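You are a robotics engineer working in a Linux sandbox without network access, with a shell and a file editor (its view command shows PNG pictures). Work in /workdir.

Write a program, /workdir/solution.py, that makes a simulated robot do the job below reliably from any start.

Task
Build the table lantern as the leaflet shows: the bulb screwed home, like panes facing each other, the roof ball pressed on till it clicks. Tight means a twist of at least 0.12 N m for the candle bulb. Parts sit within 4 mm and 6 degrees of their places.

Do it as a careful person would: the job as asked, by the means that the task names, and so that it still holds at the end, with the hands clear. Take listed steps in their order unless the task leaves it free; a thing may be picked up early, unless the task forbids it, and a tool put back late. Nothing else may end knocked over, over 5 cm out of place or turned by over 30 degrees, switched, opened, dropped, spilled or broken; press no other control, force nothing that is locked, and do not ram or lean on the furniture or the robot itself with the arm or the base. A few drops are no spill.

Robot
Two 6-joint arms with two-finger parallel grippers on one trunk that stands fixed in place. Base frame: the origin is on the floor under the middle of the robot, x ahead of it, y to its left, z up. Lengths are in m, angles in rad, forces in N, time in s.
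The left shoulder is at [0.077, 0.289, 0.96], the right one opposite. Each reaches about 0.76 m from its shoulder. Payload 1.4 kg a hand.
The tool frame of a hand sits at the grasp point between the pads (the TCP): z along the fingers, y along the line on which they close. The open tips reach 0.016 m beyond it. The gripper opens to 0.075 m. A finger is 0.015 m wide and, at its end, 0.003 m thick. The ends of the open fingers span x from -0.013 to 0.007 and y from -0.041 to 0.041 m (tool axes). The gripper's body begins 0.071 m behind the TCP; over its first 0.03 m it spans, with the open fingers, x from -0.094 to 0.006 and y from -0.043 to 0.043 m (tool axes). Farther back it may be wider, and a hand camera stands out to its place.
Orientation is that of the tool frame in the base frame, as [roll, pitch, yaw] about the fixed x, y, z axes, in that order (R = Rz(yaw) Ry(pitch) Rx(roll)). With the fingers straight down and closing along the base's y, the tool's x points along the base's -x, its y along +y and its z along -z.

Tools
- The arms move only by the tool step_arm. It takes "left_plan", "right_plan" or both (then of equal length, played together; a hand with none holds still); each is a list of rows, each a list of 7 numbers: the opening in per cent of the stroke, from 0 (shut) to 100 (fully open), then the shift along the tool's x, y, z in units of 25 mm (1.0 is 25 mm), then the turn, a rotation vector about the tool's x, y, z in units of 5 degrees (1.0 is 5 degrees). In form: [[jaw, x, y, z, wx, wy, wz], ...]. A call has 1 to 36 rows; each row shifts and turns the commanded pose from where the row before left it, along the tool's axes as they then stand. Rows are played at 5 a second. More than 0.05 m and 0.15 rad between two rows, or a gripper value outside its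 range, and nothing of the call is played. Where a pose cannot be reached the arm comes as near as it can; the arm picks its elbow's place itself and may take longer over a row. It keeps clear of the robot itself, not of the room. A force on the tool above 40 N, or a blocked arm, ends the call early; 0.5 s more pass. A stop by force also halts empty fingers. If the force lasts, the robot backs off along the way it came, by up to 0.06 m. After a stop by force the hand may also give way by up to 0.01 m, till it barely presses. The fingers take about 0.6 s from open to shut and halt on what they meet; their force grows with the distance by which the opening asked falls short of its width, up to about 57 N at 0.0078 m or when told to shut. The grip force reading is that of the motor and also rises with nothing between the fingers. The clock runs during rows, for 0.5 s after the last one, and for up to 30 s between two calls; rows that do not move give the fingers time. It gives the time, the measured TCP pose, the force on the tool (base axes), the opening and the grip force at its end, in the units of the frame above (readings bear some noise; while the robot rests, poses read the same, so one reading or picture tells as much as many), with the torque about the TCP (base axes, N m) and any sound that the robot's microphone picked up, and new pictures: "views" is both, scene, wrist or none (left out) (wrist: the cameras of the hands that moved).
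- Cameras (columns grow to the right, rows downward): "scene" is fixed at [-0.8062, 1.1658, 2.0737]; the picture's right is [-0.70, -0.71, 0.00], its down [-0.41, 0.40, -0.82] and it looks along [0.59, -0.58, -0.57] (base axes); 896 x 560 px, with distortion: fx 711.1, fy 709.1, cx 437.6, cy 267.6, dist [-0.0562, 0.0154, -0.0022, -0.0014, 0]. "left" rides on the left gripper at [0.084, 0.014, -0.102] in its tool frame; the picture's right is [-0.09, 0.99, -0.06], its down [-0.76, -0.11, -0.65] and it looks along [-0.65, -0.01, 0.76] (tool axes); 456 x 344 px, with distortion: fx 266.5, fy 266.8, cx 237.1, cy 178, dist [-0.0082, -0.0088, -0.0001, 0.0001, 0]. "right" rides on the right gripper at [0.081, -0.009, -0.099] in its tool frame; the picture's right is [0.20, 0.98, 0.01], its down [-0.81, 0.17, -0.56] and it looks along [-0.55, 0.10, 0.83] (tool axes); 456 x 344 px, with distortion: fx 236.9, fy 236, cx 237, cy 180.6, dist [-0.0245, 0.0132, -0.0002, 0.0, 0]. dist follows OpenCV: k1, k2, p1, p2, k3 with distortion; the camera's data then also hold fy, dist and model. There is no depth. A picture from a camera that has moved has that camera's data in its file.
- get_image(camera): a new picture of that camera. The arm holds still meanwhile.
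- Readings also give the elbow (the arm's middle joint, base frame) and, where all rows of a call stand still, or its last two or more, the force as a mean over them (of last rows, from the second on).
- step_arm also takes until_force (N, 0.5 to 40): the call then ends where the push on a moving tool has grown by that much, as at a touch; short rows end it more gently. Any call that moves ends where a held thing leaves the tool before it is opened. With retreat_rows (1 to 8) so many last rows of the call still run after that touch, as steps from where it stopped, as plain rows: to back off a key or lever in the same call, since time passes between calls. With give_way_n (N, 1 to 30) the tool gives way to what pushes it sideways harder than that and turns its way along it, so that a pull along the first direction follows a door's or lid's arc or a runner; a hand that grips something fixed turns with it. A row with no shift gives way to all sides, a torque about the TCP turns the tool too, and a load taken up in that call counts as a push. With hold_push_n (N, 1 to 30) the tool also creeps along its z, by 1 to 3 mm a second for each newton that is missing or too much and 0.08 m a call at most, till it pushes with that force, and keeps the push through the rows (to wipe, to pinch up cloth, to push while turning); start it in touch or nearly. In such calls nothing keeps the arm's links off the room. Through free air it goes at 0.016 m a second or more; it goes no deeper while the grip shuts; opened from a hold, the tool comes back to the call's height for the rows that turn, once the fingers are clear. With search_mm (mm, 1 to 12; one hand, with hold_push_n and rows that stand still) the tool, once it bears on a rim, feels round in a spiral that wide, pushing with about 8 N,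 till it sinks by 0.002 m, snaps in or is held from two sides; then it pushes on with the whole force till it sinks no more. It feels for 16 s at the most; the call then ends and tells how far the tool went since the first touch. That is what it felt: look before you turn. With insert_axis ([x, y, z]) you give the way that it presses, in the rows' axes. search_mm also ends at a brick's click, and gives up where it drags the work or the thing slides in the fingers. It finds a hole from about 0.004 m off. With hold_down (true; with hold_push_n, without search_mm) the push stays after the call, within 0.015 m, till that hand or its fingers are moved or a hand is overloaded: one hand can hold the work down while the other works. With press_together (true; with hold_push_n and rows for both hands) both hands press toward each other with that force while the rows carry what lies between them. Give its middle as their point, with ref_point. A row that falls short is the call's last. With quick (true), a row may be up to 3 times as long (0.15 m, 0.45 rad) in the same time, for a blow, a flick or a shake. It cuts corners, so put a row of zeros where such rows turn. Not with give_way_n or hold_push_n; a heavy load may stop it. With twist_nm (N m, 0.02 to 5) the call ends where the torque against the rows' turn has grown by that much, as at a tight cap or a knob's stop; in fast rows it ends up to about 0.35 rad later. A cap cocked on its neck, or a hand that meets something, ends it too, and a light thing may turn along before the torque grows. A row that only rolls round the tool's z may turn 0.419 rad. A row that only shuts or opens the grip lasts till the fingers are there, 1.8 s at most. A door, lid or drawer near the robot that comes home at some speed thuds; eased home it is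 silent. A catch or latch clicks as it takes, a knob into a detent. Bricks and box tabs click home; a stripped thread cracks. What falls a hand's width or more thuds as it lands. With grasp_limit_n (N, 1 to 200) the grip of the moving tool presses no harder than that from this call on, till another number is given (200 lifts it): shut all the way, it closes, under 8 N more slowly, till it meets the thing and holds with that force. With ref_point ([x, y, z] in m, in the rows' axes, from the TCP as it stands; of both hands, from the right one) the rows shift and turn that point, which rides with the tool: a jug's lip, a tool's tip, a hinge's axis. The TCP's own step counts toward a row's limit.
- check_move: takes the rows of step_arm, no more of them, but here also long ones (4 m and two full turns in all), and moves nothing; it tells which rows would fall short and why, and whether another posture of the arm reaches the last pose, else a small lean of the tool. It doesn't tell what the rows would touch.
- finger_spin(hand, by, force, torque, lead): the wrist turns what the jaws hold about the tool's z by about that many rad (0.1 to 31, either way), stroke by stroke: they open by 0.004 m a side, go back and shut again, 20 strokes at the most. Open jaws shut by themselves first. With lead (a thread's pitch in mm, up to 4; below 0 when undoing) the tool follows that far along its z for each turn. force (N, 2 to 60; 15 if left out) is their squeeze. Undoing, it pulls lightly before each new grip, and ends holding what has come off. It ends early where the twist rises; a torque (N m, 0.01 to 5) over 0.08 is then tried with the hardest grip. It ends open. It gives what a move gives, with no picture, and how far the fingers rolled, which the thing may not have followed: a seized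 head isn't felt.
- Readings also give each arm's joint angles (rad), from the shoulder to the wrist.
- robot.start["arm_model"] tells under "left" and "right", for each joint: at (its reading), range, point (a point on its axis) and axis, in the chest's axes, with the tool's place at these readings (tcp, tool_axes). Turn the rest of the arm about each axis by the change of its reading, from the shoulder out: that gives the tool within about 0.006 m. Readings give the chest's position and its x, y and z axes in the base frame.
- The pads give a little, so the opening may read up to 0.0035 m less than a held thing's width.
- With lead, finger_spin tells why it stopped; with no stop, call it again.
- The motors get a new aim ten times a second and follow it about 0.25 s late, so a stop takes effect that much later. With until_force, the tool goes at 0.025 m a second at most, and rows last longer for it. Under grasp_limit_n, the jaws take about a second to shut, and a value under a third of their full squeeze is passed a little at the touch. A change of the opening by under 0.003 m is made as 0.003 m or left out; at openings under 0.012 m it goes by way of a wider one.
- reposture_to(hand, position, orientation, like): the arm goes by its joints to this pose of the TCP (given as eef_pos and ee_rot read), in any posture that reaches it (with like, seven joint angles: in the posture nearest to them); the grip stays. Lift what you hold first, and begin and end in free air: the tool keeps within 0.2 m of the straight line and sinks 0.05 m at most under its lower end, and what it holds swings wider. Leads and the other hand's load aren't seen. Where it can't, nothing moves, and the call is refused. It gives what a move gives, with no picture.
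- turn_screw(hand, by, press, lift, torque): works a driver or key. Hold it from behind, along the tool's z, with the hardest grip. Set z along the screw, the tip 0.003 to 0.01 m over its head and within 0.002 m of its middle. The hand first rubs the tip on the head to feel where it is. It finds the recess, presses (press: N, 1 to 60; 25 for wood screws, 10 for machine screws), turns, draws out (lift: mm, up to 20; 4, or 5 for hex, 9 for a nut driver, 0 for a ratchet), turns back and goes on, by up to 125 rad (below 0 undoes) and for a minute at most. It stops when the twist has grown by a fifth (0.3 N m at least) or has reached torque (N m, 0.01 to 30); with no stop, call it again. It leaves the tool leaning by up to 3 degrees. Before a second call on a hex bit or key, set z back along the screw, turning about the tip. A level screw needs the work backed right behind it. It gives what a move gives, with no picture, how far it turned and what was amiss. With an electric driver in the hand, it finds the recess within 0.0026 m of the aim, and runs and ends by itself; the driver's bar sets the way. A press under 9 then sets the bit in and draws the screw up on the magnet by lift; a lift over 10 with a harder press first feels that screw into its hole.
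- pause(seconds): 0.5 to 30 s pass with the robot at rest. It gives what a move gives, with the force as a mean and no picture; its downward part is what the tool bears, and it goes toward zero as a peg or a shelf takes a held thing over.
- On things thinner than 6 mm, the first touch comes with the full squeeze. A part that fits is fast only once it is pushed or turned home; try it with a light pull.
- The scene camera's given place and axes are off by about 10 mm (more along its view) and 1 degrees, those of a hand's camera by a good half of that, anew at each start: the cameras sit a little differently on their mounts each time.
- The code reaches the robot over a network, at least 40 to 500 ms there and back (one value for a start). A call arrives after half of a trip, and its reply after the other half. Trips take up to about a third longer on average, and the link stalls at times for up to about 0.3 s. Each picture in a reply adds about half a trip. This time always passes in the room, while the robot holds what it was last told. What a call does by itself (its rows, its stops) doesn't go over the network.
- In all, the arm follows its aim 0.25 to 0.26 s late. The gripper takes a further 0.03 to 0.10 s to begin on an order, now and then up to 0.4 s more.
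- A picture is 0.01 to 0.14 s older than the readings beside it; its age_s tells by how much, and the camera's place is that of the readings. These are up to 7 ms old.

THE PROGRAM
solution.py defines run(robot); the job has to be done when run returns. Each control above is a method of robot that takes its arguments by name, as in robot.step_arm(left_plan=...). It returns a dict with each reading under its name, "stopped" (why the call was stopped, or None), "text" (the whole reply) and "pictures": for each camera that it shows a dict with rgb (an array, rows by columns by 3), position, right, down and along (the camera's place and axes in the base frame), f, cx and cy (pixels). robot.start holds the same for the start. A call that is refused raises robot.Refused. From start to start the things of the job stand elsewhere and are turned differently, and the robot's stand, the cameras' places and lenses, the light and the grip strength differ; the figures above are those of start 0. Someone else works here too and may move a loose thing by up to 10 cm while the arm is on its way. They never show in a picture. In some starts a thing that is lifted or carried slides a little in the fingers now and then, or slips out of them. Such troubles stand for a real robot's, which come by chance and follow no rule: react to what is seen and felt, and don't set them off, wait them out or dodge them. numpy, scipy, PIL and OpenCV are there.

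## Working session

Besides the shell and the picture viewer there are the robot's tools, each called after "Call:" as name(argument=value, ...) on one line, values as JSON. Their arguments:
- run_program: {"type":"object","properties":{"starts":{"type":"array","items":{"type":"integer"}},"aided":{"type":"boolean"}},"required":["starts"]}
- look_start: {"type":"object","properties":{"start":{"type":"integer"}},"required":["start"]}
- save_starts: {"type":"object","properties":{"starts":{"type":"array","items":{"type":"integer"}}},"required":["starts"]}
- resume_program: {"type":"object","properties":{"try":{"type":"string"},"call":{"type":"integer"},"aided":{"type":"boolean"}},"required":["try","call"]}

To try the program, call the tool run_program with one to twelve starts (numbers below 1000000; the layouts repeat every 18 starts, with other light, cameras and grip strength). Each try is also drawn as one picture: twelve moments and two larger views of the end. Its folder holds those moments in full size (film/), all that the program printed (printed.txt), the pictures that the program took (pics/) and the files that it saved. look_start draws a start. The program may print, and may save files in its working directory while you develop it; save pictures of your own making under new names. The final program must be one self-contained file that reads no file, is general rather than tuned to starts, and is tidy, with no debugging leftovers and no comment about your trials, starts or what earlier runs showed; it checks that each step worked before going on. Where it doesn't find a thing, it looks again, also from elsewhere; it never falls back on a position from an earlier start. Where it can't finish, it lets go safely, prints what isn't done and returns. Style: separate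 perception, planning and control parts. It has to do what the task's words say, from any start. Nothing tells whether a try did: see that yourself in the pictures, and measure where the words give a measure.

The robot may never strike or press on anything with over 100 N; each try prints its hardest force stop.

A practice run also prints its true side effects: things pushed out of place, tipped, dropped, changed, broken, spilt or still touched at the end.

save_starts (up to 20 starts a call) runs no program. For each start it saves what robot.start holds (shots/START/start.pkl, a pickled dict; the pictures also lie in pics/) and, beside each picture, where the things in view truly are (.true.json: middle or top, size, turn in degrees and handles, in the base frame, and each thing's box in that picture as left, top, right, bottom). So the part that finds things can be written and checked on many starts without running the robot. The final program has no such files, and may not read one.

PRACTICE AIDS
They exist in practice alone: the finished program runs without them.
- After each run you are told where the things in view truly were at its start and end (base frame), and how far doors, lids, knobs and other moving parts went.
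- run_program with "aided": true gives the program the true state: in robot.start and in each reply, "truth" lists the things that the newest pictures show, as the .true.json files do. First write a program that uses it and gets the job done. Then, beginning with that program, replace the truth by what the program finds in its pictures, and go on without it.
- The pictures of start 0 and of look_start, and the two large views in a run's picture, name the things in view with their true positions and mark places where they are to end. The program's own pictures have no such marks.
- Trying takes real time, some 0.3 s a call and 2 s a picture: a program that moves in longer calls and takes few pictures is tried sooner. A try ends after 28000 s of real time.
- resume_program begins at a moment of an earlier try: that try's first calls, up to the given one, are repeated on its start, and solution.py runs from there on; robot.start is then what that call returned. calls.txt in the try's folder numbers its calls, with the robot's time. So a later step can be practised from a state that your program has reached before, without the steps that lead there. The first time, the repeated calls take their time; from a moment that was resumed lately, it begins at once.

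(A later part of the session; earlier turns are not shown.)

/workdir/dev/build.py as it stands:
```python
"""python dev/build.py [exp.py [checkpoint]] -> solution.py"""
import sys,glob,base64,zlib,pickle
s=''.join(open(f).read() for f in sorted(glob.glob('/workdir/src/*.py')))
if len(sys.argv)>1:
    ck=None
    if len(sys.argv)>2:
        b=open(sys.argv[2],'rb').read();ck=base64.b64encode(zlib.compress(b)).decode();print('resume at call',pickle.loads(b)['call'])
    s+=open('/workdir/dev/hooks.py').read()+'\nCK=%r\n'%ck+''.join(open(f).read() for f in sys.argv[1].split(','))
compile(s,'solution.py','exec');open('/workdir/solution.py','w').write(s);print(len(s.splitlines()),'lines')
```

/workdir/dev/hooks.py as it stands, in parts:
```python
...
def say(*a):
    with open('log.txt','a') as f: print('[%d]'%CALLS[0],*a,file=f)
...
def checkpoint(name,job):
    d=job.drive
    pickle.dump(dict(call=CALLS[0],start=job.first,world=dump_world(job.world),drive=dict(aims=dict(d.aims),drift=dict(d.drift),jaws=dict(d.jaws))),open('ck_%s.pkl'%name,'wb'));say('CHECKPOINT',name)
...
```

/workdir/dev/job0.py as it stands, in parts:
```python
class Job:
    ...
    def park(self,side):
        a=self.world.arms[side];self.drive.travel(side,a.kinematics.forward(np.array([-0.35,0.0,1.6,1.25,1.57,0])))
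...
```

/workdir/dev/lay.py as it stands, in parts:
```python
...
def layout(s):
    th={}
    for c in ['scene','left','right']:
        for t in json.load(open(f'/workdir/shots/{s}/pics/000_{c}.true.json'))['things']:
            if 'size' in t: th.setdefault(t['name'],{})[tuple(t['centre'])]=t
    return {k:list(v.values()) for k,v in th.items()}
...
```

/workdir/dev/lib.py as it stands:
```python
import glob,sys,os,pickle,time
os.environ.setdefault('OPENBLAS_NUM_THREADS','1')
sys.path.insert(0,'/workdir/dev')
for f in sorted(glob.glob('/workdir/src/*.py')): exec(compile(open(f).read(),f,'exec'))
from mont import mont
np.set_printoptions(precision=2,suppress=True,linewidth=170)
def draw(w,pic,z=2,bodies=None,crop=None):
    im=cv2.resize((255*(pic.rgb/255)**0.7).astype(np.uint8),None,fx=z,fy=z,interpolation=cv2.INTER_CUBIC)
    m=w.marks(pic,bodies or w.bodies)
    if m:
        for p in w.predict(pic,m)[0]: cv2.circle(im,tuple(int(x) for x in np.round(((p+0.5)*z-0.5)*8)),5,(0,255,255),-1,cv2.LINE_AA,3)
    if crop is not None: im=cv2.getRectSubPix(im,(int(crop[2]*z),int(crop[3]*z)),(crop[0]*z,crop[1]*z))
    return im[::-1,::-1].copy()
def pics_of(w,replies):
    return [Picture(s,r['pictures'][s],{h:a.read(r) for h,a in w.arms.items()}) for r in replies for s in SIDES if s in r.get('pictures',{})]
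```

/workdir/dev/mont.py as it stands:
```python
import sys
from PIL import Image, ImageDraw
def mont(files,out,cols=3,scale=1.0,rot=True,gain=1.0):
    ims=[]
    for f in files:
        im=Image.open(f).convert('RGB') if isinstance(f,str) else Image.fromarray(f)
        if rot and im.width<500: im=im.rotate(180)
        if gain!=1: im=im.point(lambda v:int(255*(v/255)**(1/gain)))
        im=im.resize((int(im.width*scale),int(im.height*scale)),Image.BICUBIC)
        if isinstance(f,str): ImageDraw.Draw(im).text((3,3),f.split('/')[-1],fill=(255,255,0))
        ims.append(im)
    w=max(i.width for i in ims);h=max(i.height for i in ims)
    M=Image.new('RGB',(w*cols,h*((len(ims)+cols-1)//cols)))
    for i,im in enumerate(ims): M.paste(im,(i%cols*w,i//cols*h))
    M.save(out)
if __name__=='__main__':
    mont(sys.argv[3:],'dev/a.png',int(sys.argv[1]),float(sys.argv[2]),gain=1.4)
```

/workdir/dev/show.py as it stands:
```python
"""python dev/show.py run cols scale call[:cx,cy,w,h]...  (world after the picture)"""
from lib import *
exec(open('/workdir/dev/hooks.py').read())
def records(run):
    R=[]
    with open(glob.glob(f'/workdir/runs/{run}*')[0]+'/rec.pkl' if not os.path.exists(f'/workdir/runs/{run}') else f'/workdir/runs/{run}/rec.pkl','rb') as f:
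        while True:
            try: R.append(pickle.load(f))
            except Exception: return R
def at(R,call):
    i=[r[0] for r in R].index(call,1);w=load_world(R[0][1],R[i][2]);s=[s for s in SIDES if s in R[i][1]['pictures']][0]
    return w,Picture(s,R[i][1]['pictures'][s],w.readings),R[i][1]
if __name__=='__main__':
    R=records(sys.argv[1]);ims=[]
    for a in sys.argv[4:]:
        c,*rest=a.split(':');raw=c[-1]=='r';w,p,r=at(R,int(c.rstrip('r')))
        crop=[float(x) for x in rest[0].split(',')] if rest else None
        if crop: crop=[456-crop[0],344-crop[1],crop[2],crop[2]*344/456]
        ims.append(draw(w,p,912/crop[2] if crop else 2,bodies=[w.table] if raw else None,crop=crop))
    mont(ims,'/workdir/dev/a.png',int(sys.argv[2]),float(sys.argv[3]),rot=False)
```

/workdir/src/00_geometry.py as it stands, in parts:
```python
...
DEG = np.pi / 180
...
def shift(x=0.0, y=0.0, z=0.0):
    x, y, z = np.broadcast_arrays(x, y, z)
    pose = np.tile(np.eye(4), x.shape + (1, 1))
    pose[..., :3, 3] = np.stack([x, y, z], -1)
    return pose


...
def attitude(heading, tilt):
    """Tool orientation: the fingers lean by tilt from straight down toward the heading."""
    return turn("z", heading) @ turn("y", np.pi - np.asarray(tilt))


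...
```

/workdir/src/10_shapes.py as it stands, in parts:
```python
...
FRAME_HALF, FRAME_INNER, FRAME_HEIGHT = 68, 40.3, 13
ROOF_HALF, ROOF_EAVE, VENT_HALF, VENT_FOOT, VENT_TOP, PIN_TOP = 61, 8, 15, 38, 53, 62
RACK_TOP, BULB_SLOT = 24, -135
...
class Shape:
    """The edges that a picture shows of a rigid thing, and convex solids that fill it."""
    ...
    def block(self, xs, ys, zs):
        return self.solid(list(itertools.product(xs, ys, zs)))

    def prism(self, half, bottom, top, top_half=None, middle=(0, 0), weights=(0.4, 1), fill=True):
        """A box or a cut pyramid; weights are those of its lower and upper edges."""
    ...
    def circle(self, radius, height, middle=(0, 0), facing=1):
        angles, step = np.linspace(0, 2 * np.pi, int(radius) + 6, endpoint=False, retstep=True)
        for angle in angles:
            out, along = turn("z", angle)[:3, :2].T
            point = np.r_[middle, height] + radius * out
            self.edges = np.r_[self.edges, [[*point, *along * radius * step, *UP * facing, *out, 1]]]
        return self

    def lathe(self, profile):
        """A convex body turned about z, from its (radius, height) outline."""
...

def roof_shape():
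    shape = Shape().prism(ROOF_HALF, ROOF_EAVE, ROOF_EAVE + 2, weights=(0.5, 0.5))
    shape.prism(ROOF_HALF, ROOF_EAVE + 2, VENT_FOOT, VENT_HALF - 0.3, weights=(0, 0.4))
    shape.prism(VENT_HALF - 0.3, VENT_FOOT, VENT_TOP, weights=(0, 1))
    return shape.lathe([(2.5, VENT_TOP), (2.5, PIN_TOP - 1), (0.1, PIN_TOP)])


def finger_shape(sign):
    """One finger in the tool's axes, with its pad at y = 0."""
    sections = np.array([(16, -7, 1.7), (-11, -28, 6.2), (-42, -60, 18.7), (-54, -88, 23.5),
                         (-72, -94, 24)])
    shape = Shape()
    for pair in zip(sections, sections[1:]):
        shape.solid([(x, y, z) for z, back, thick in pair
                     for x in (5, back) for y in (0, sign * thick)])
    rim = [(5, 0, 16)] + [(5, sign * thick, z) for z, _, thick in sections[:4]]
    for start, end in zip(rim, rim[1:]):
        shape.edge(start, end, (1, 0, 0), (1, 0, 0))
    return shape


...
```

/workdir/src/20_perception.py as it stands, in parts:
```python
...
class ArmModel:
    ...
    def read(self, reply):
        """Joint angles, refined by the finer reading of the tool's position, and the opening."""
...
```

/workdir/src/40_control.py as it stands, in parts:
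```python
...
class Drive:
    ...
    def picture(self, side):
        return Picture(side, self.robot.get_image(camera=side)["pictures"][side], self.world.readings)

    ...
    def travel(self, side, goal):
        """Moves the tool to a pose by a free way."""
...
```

View /workdir/dev/a.png

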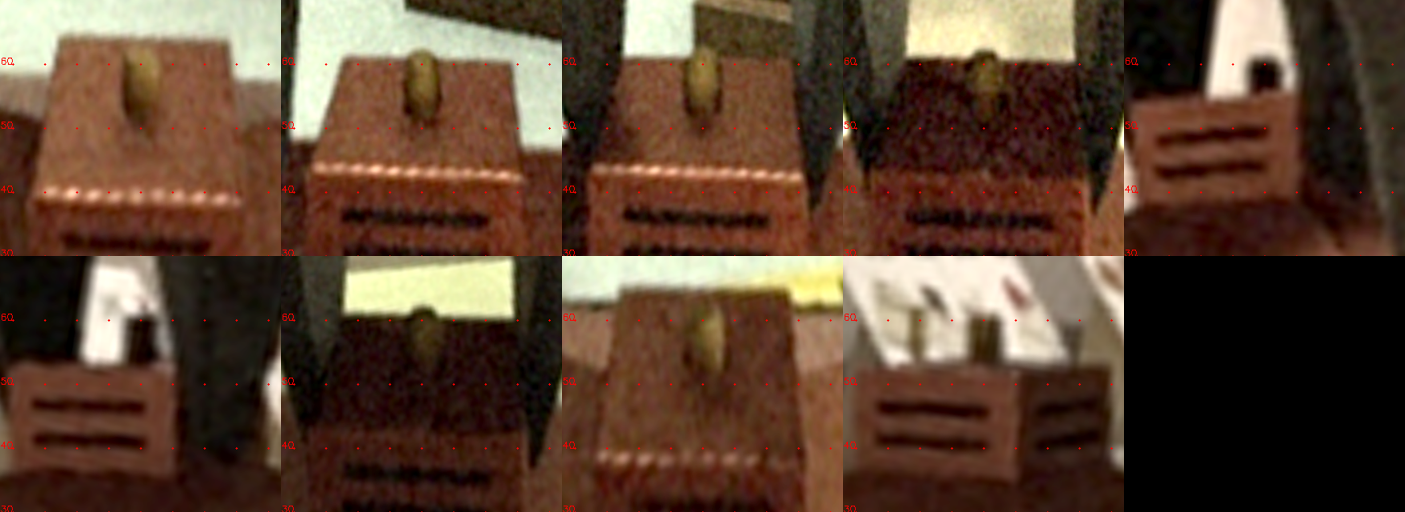

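```bash
cd /workdir && python - <<'E'
s=open('src/10_shapes.py').read()
a=s.index('def roof_shape');b=s.index('def finger_shape')
s=s[:a]+'''def roof_shape():
    shape = Shape().prism(ROOF_HALF, ROOF_EAVE - 0.5, ROOF_EAVE + 1.5, weights=(0.7, 0.7))
    shape.prism(ROOF_HALF, ROOF_EAVE + 1.5, VENT_FOOT, VENT_HALF - 0.2, weights=(0, 0.3))
    shape.prism(VENT_HALF - 0.1, VENT_FOOT, VENT_TOP, weights=(0, 1))
    shape.block((-39, 39), (-39, 39), (0, ROOF_EAVE))
    return shape.lathe([(2.7, VENT_TOP), (2.7, PIN_TOP - 1.5), (1, PIN_TOP)])


'''+s[b:]
s=s.replace('PIN_TOP = 61, 8, 15, 38, 53, 62','PIN_TOP = 61.3, 7, 15, 37.5, 53, 62')
open('src/10_shapes.py','w').write(s)
E
python dev/show.py 014 3 0.55 59r 61r 65r
```

```text
(no output)
```

View /workdir/dev/a.png

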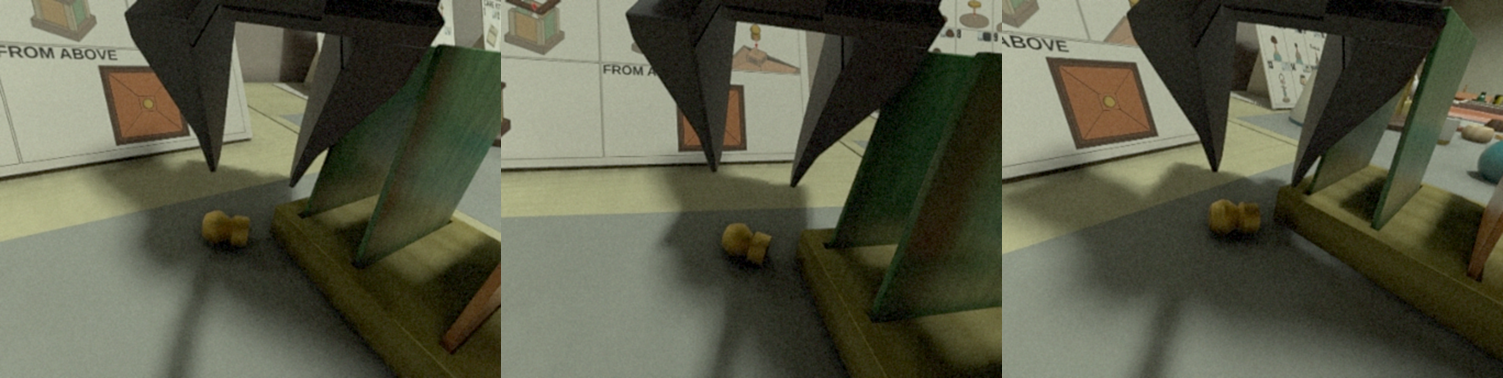

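```bash
cd /workdir/dev; cat > plot.py <<'E'
from lay import layout
import numpy as np,cv2
from mont import mont
K=330
def px(p): return (int((0.55-p[1])*K),int((0.85-p[0])*K))
def rect(im,c,sx,sy,yaw,col,th=1):
    R=np.array([[np.cos(yaw),-np.sin(yaw)],[np.sin(yaw),np.cos(yaw)]])
    cv2.polylines(im,[np.array([px(np.array(c[:2])+R@(a*sx/2,b*sy/2)) for a,b in((1,1),(-1,1),(-1,-1),(1,-1))])],True,col,th,cv2.LINE_AA)
def canvas(s):
    im=np.full((int(.9*K),int(1.3*K),3),255,np.uint8);rect(im,(0,0),.31,.76,0,(150,150,150))
    for y in(.3,-.3):
        for r in(.355,.47): cv2.circle(im,px((.06,y)),int(r*K),(200,200,255),1)
    for n,L in layout(s).items():
        for t in L:
            col={'lantern plinth':(120,60,0),'top frame':(0,0,255),'copper roof':(255,80,0),'roof ball':(255,0,255),'grooved post':(0,0,0),'lantern pane':(0,150,0),'candle bulb':(0,180,180)}.get(n,(170,170,170))
            rect(im,t['centre'],t['size'][0],t['size'][1]*(0.6 if n=='leaflet' else 1),np.radians(t['yaw']),col,2 if n=='roof ball' else 1)
    cv2.putText(im,str(s),(5,20),0,.7,(0,0,0));return im
if __name__=='__main__': mont([canvas(s) for s in range(18)],'a.png',4,1,rot=False)
E
python plot.py
```

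```text
(no output)
```

View /workdir/dev/a.png

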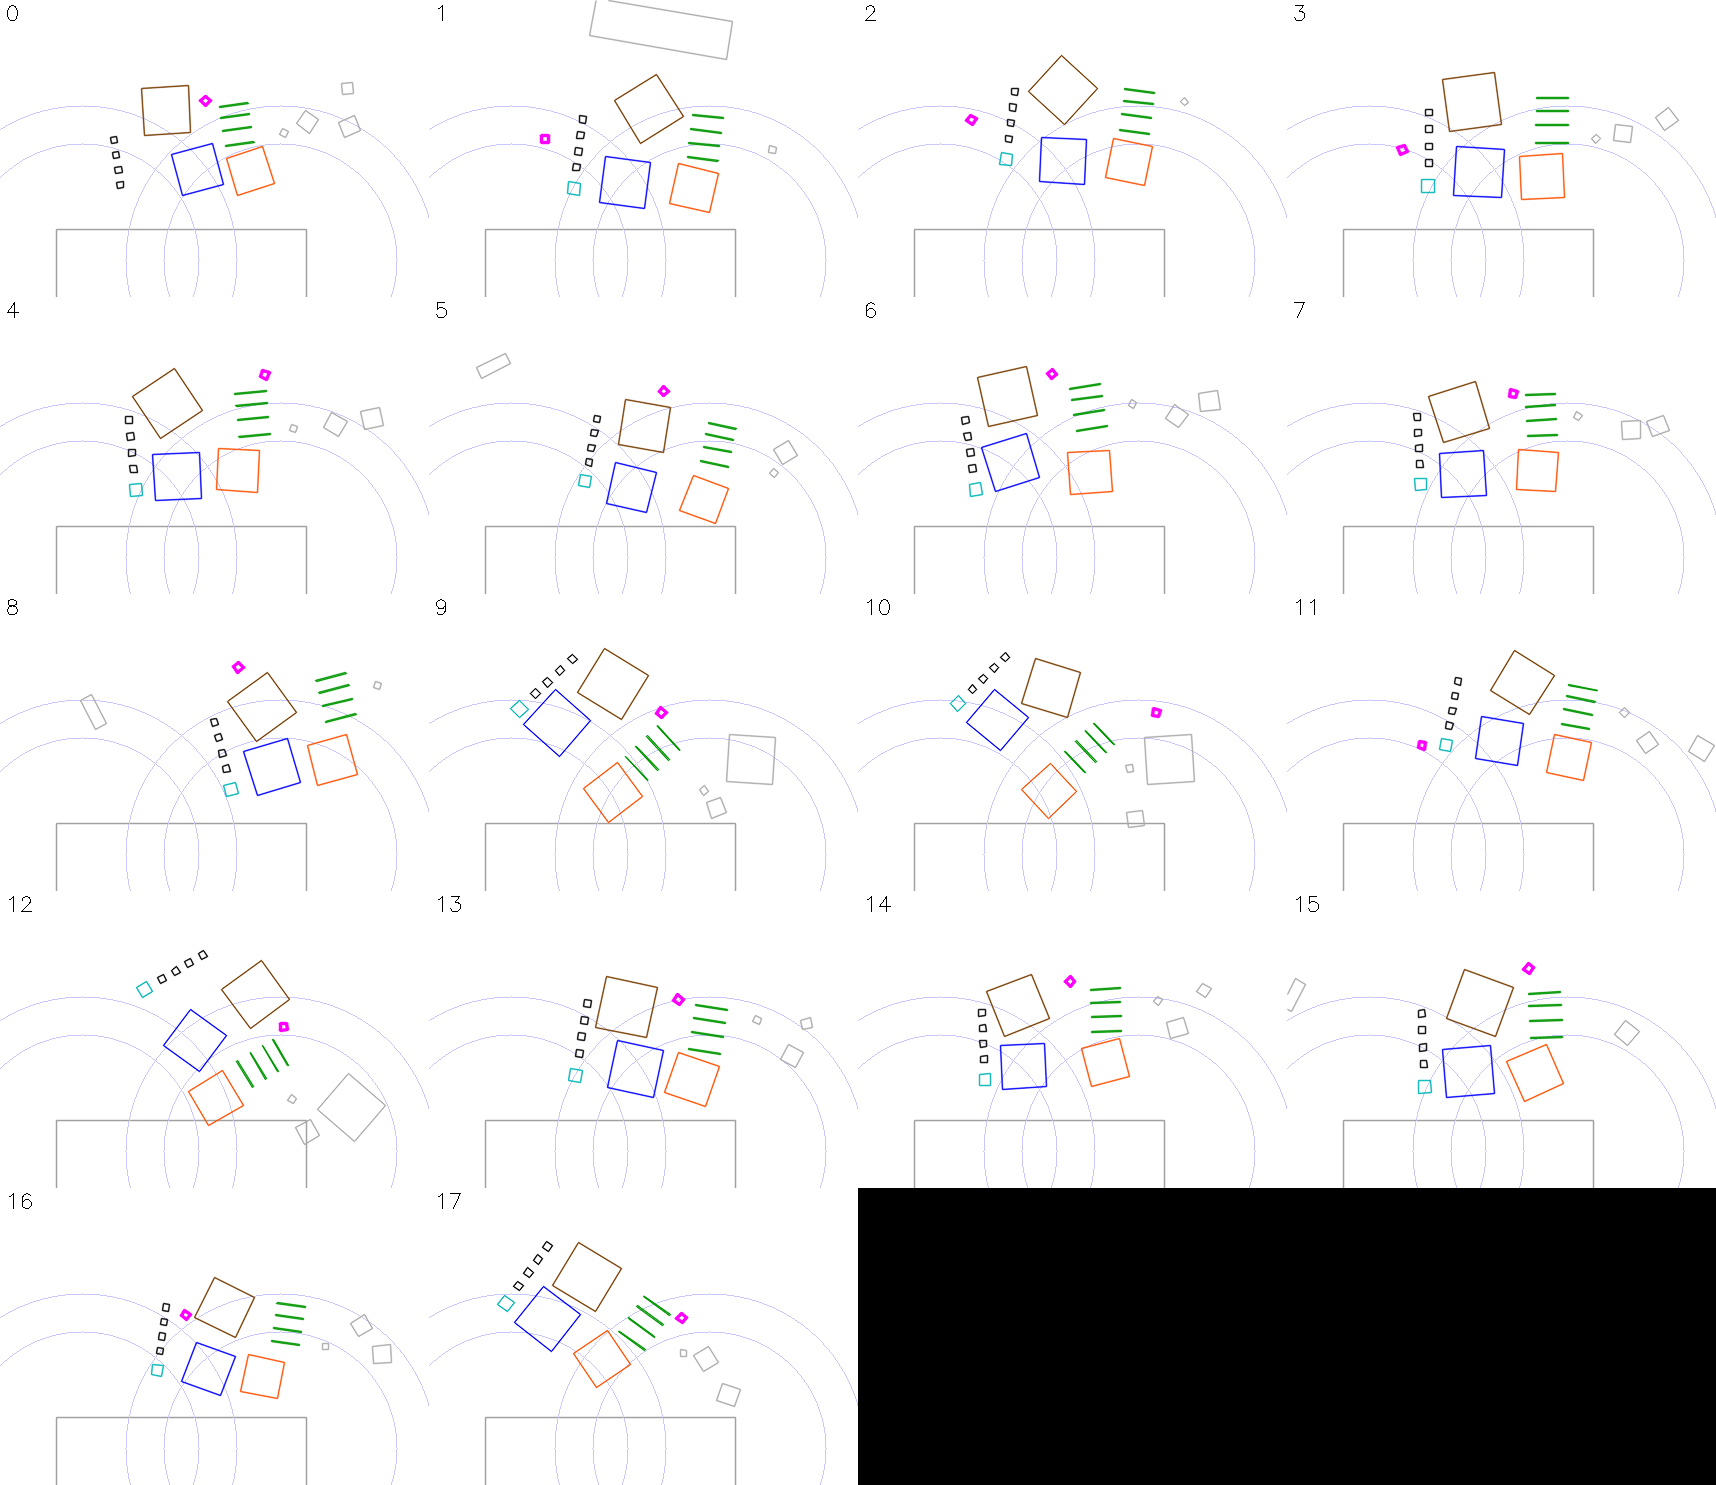

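```bash
cd /workdir && cat > dev/s1.py <<'E'
def experiment(job,w,d):
    w.ground=np.array([(0.2,-0.45),(0.62,-0.45),(0.62,0.45),(0.2,0.45)])
    job.park('right')
    for s,g in (('left',1),('right',-1)):
        d.jaws[s]=0.004
        for x,y,z,h,t in ((0.3,0.14,0.99,-25,0),(0.3,0.02,0.97,0,0),(0.4,0.07,0.98,-50,10),(0.47,0.12,0.98,-10,22),(0.44,0.22,0.97,-85,0),(0.42,0.3,0.99,0,8),(0.3,0.3,1.0,-40,0)):
            try: d.travel(s,shift(x,g*y,z)@attitude(g*h*DEG,t*DEG));d.picture(s)
            except Setback as e: say(e,x,y)
        job.park(s)
    checkpoint('views',job)
E
python dev/build.py dev/job0.py,dev/s1.py runs/017_start0/ck_posts0.pkl && python dev/mock.py; grep -v step_arm /tmp/mock/log.txt; python dev/build.py dev/job0.py,dev/s1.py
```

```text
resume at call 190
1351 lines
mock ok: [0, 0, 0] w4.0 0
[219]    . step_arm r 19  t78 [ 286.9 -307.6 1001.9] [0, 0, 0] [0, 0, 0] w4.0 0
[221]    . step_arm r 18  t83 [ 325.9 -405.6 1036. ] [0, 0, 0] [0, 0, 0] w4.0 0
[221] CHECKPOINT views

[221] CHECKPOINT views
1351 lines
```

```bash
cd /workdir && ls -la . src dev && wc -l src/*.py dev/*.py
```

```text
.:
total 104
drwxr-xr-x  8 agent agent  4096 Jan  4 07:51 .
drwxr-xr-x 22 root  root   4096 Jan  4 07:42 ..
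drwxr-xr-x  2 agent agent  4096 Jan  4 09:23 dev
drwxr-xr-x  2 agent agent  4096 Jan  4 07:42 pics
drwxr-xr-x 26 agent agent  4096 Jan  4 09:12 runs
drwxr-xr-x 20 agent agent  4096 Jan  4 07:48 shots
-rw-r--r--  1 agent agent 68601 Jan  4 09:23 solution.py
drwxr-xr-x  2 agent agent  4096 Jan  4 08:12 src
drwxr-xr-x  3 agent agent  4096 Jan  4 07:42 start0

dev:
total 139500
drwxr-xr-x 2 agent agent     4096 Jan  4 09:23 .
drwxr-xr-x 8 agent agent     4096 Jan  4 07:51 ..
-rw-r--r-- 1 agent agent   220049 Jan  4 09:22 a.png
-rw-r--r-- 1 agent agent    39220 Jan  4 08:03 b.png
-rw-r--r-- 1 agent agent     1579 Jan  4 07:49 base0.py
-rw-r--r-- 1 agent agent      587 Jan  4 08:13 build.py
-rw-r--r-- 1 agent agent      625 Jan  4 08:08 clut.py
-rw-r--r-- 1 agent agent      941 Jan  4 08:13 e1.py
-rw-r--r-- 1 agent agent     2390 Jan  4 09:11 e10.py
-rw-r--r-- 1 agent agent      965 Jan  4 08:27 e2.py
-rw-r--r-- 1 agent agent      936 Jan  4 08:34 e3.py
-rw-r--r-- 1 agent agent      435 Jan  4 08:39 e4.py
-rw-r--r-- 1 agent agent     1097 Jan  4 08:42 e5.py
-rw-r--r-- 1 agent agent     1222 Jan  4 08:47 e6.py
-rw-r--r-- 1 agent agent     1349 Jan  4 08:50 e7.py
-rw-r--r-- 1 agent agent     1212 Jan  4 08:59 e8.py
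-rw-r--r-- 1 agent agent     1721 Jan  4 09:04 e9.py
-rw-r--r-- 1 agent agent    20484 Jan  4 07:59 err.pkl
-rw-r--r-- 1 agent agent     2219 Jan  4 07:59 err.py
-rw-r--r-- 1 agent agent     1454 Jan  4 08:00 err2.py
-rw-r--r-- 1 agent agent     1542 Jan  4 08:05 fing.py
-rw-r--r-- 1 agent agent     1074 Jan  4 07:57 fit1.py
-rw-r--r-- 1 agent agent     2809 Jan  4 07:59 fit2.py
-rw-r--r-- 1 agent agent 34114741 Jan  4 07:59 fit2_004_start10.pkl
-rw-r--r-- 1 agent agent 34117258 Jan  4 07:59 fit2_004_start3.pkl
-rw-r--r-- 1 agent agent 34113830 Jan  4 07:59 fit_004_start10.pkl
-rw-r--r-- 1 agent agent 34116347 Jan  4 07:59 fit_004_start3.pkl
-rw-r--r-- 1 agent agent     1393 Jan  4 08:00 fr.py
-rw-r--r-- 1 agent agent      842 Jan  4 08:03 fr2.py
-rw-r--r-- 1 agent agent     3467 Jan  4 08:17 hooks.py
-rw-r--r-- 1 agent agent     8360 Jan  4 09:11 job0.py
-rw-r--r-- 1 agent agent     1385 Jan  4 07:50 k.py
-rw-r--r-- 1 agent agent     3959 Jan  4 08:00 kin0.py
-rw-r--r-- 1 agent agent      489 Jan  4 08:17 kp.py
-rw-r--r-- 1 agent agent     1449 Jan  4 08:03 lay.py
-rw-r--r-- 1 agent agent      920 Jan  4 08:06 lib.py
-rwxr-xr-x 1 agent agent       88 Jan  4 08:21 log.sh
-rw-r--r-- 1 agent agent  2900028 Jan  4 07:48 m0.png
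-rw-r--r-- 1 agent agent  2967519 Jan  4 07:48 m1.png
-rw-r--r-- 1 agent agent     1646 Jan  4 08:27 mock.py
-rw-r--r-- 1 agent agent      840 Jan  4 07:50 mont.py
-rw-r--r-- 1 agent agent      635 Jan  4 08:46 mv.py
-rw-r--r-- 1 agent agent     1096 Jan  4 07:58 o1.txt
-rw-r--r-- 1 agent agent     1133 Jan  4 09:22 plot.py
-rw-r--r-- 1 agent agent     2165 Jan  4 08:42 prof.py
-rw-r--r-- 1 agent agent      539 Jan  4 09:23 s1.py
-rw-r--r-- 1 agent agent     1120 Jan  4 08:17 show.py
-rw-r--r-- 1 agent agent      771 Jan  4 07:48 summ.py
-rw-r--r-- 1 agent agent      985 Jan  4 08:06 t1.py
-rw-r--r-- 1 agent agent      955 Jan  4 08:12 t2.py
-rw-r--r-- 1 agent agent      943 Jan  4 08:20 t3.py
-rw-r--r-- 1 agent agent      538 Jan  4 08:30 t4.py
-rw-r--r-- 1 agent agent      471 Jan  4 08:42 t5.py
-rw-r--r-- 1 agent agent      415 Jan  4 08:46 t6.py
-rw-r--r-- 1 agent agent      519 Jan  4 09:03 t7.py
-rw-r--r-- 1 agent agent      238 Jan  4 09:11 t8.py
-rw-r--r-- 1 agent agent     1202 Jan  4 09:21 t9.py
-rw-r--r-- 1 agent agent    10566 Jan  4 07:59 vis0.py

src:
total 72
drwxr-xr-x 2 agent agent  4096 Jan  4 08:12 .
drwxr-xr-x 8 agent agent  4096 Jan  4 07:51 ..
-rw-r--r-- 1 agent agent  7320 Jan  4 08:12 00_geometry.py
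-rw-r--r-- 1 agent agent 10681 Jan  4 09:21 10_shapes.py
-rw-r--r-- 1 agent agent 19722 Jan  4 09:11 20_perception.py
-rw-r--r-- 1 agent agent 13349 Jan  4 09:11 30_planning.py
-rw-r--r-- 1 agent agent  5154 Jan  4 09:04 40_control.py
   190 src/00_geometry.py
   211 src/10_shapes.py
   402 src/20_perception.py
   263 src/30_planning.py
   104 src/40_control.py
    25 dev/base0.py
     9 dev/build.py
    10 dev/clut.py
    14 dev/e1.py
    25 dev/e10.py
    20 dev/e2.py
    15 dev/e3.py
     8 dev/e4.py
    18 dev/e5.py
    19 dev/e6.py
    21 dev/e7.py
    16 dev/e8.py
    20 dev/e9.py
    32 dev/err.py
    20 dev/err2.py
    20 dev/fing.py
    16 dev/fit1.py
    39 dev/fit2.py
    20 dev/fr.py
    15 dev/fr2.py
    54 dev/hooks.py
   115 dev/job0.py
    27 dev/k.py
    66 dev/kin0.py
     7 dev/kp.py
    25 dev/lay.py
    15 dev/lib.py
    23 dev/mock.py
    17 dev/mont.py
    14 dev/mv.py
    18 dev/plot.py
    30 dev/prof.py
    10 dev/s1.py
    20 dev/show.py
    13 dev/summ.py
    13 dev/t1.py
    15 dev/t2.py
    16 dev/t3.py
     9 dev/t4.py
     7 dev/t5.py
     6 dev/t6.py
     9 dev/t7.py
     3 dev/t8.py
    26 dev/t9.py
   170 dev/vis0.py
  2280 total
```

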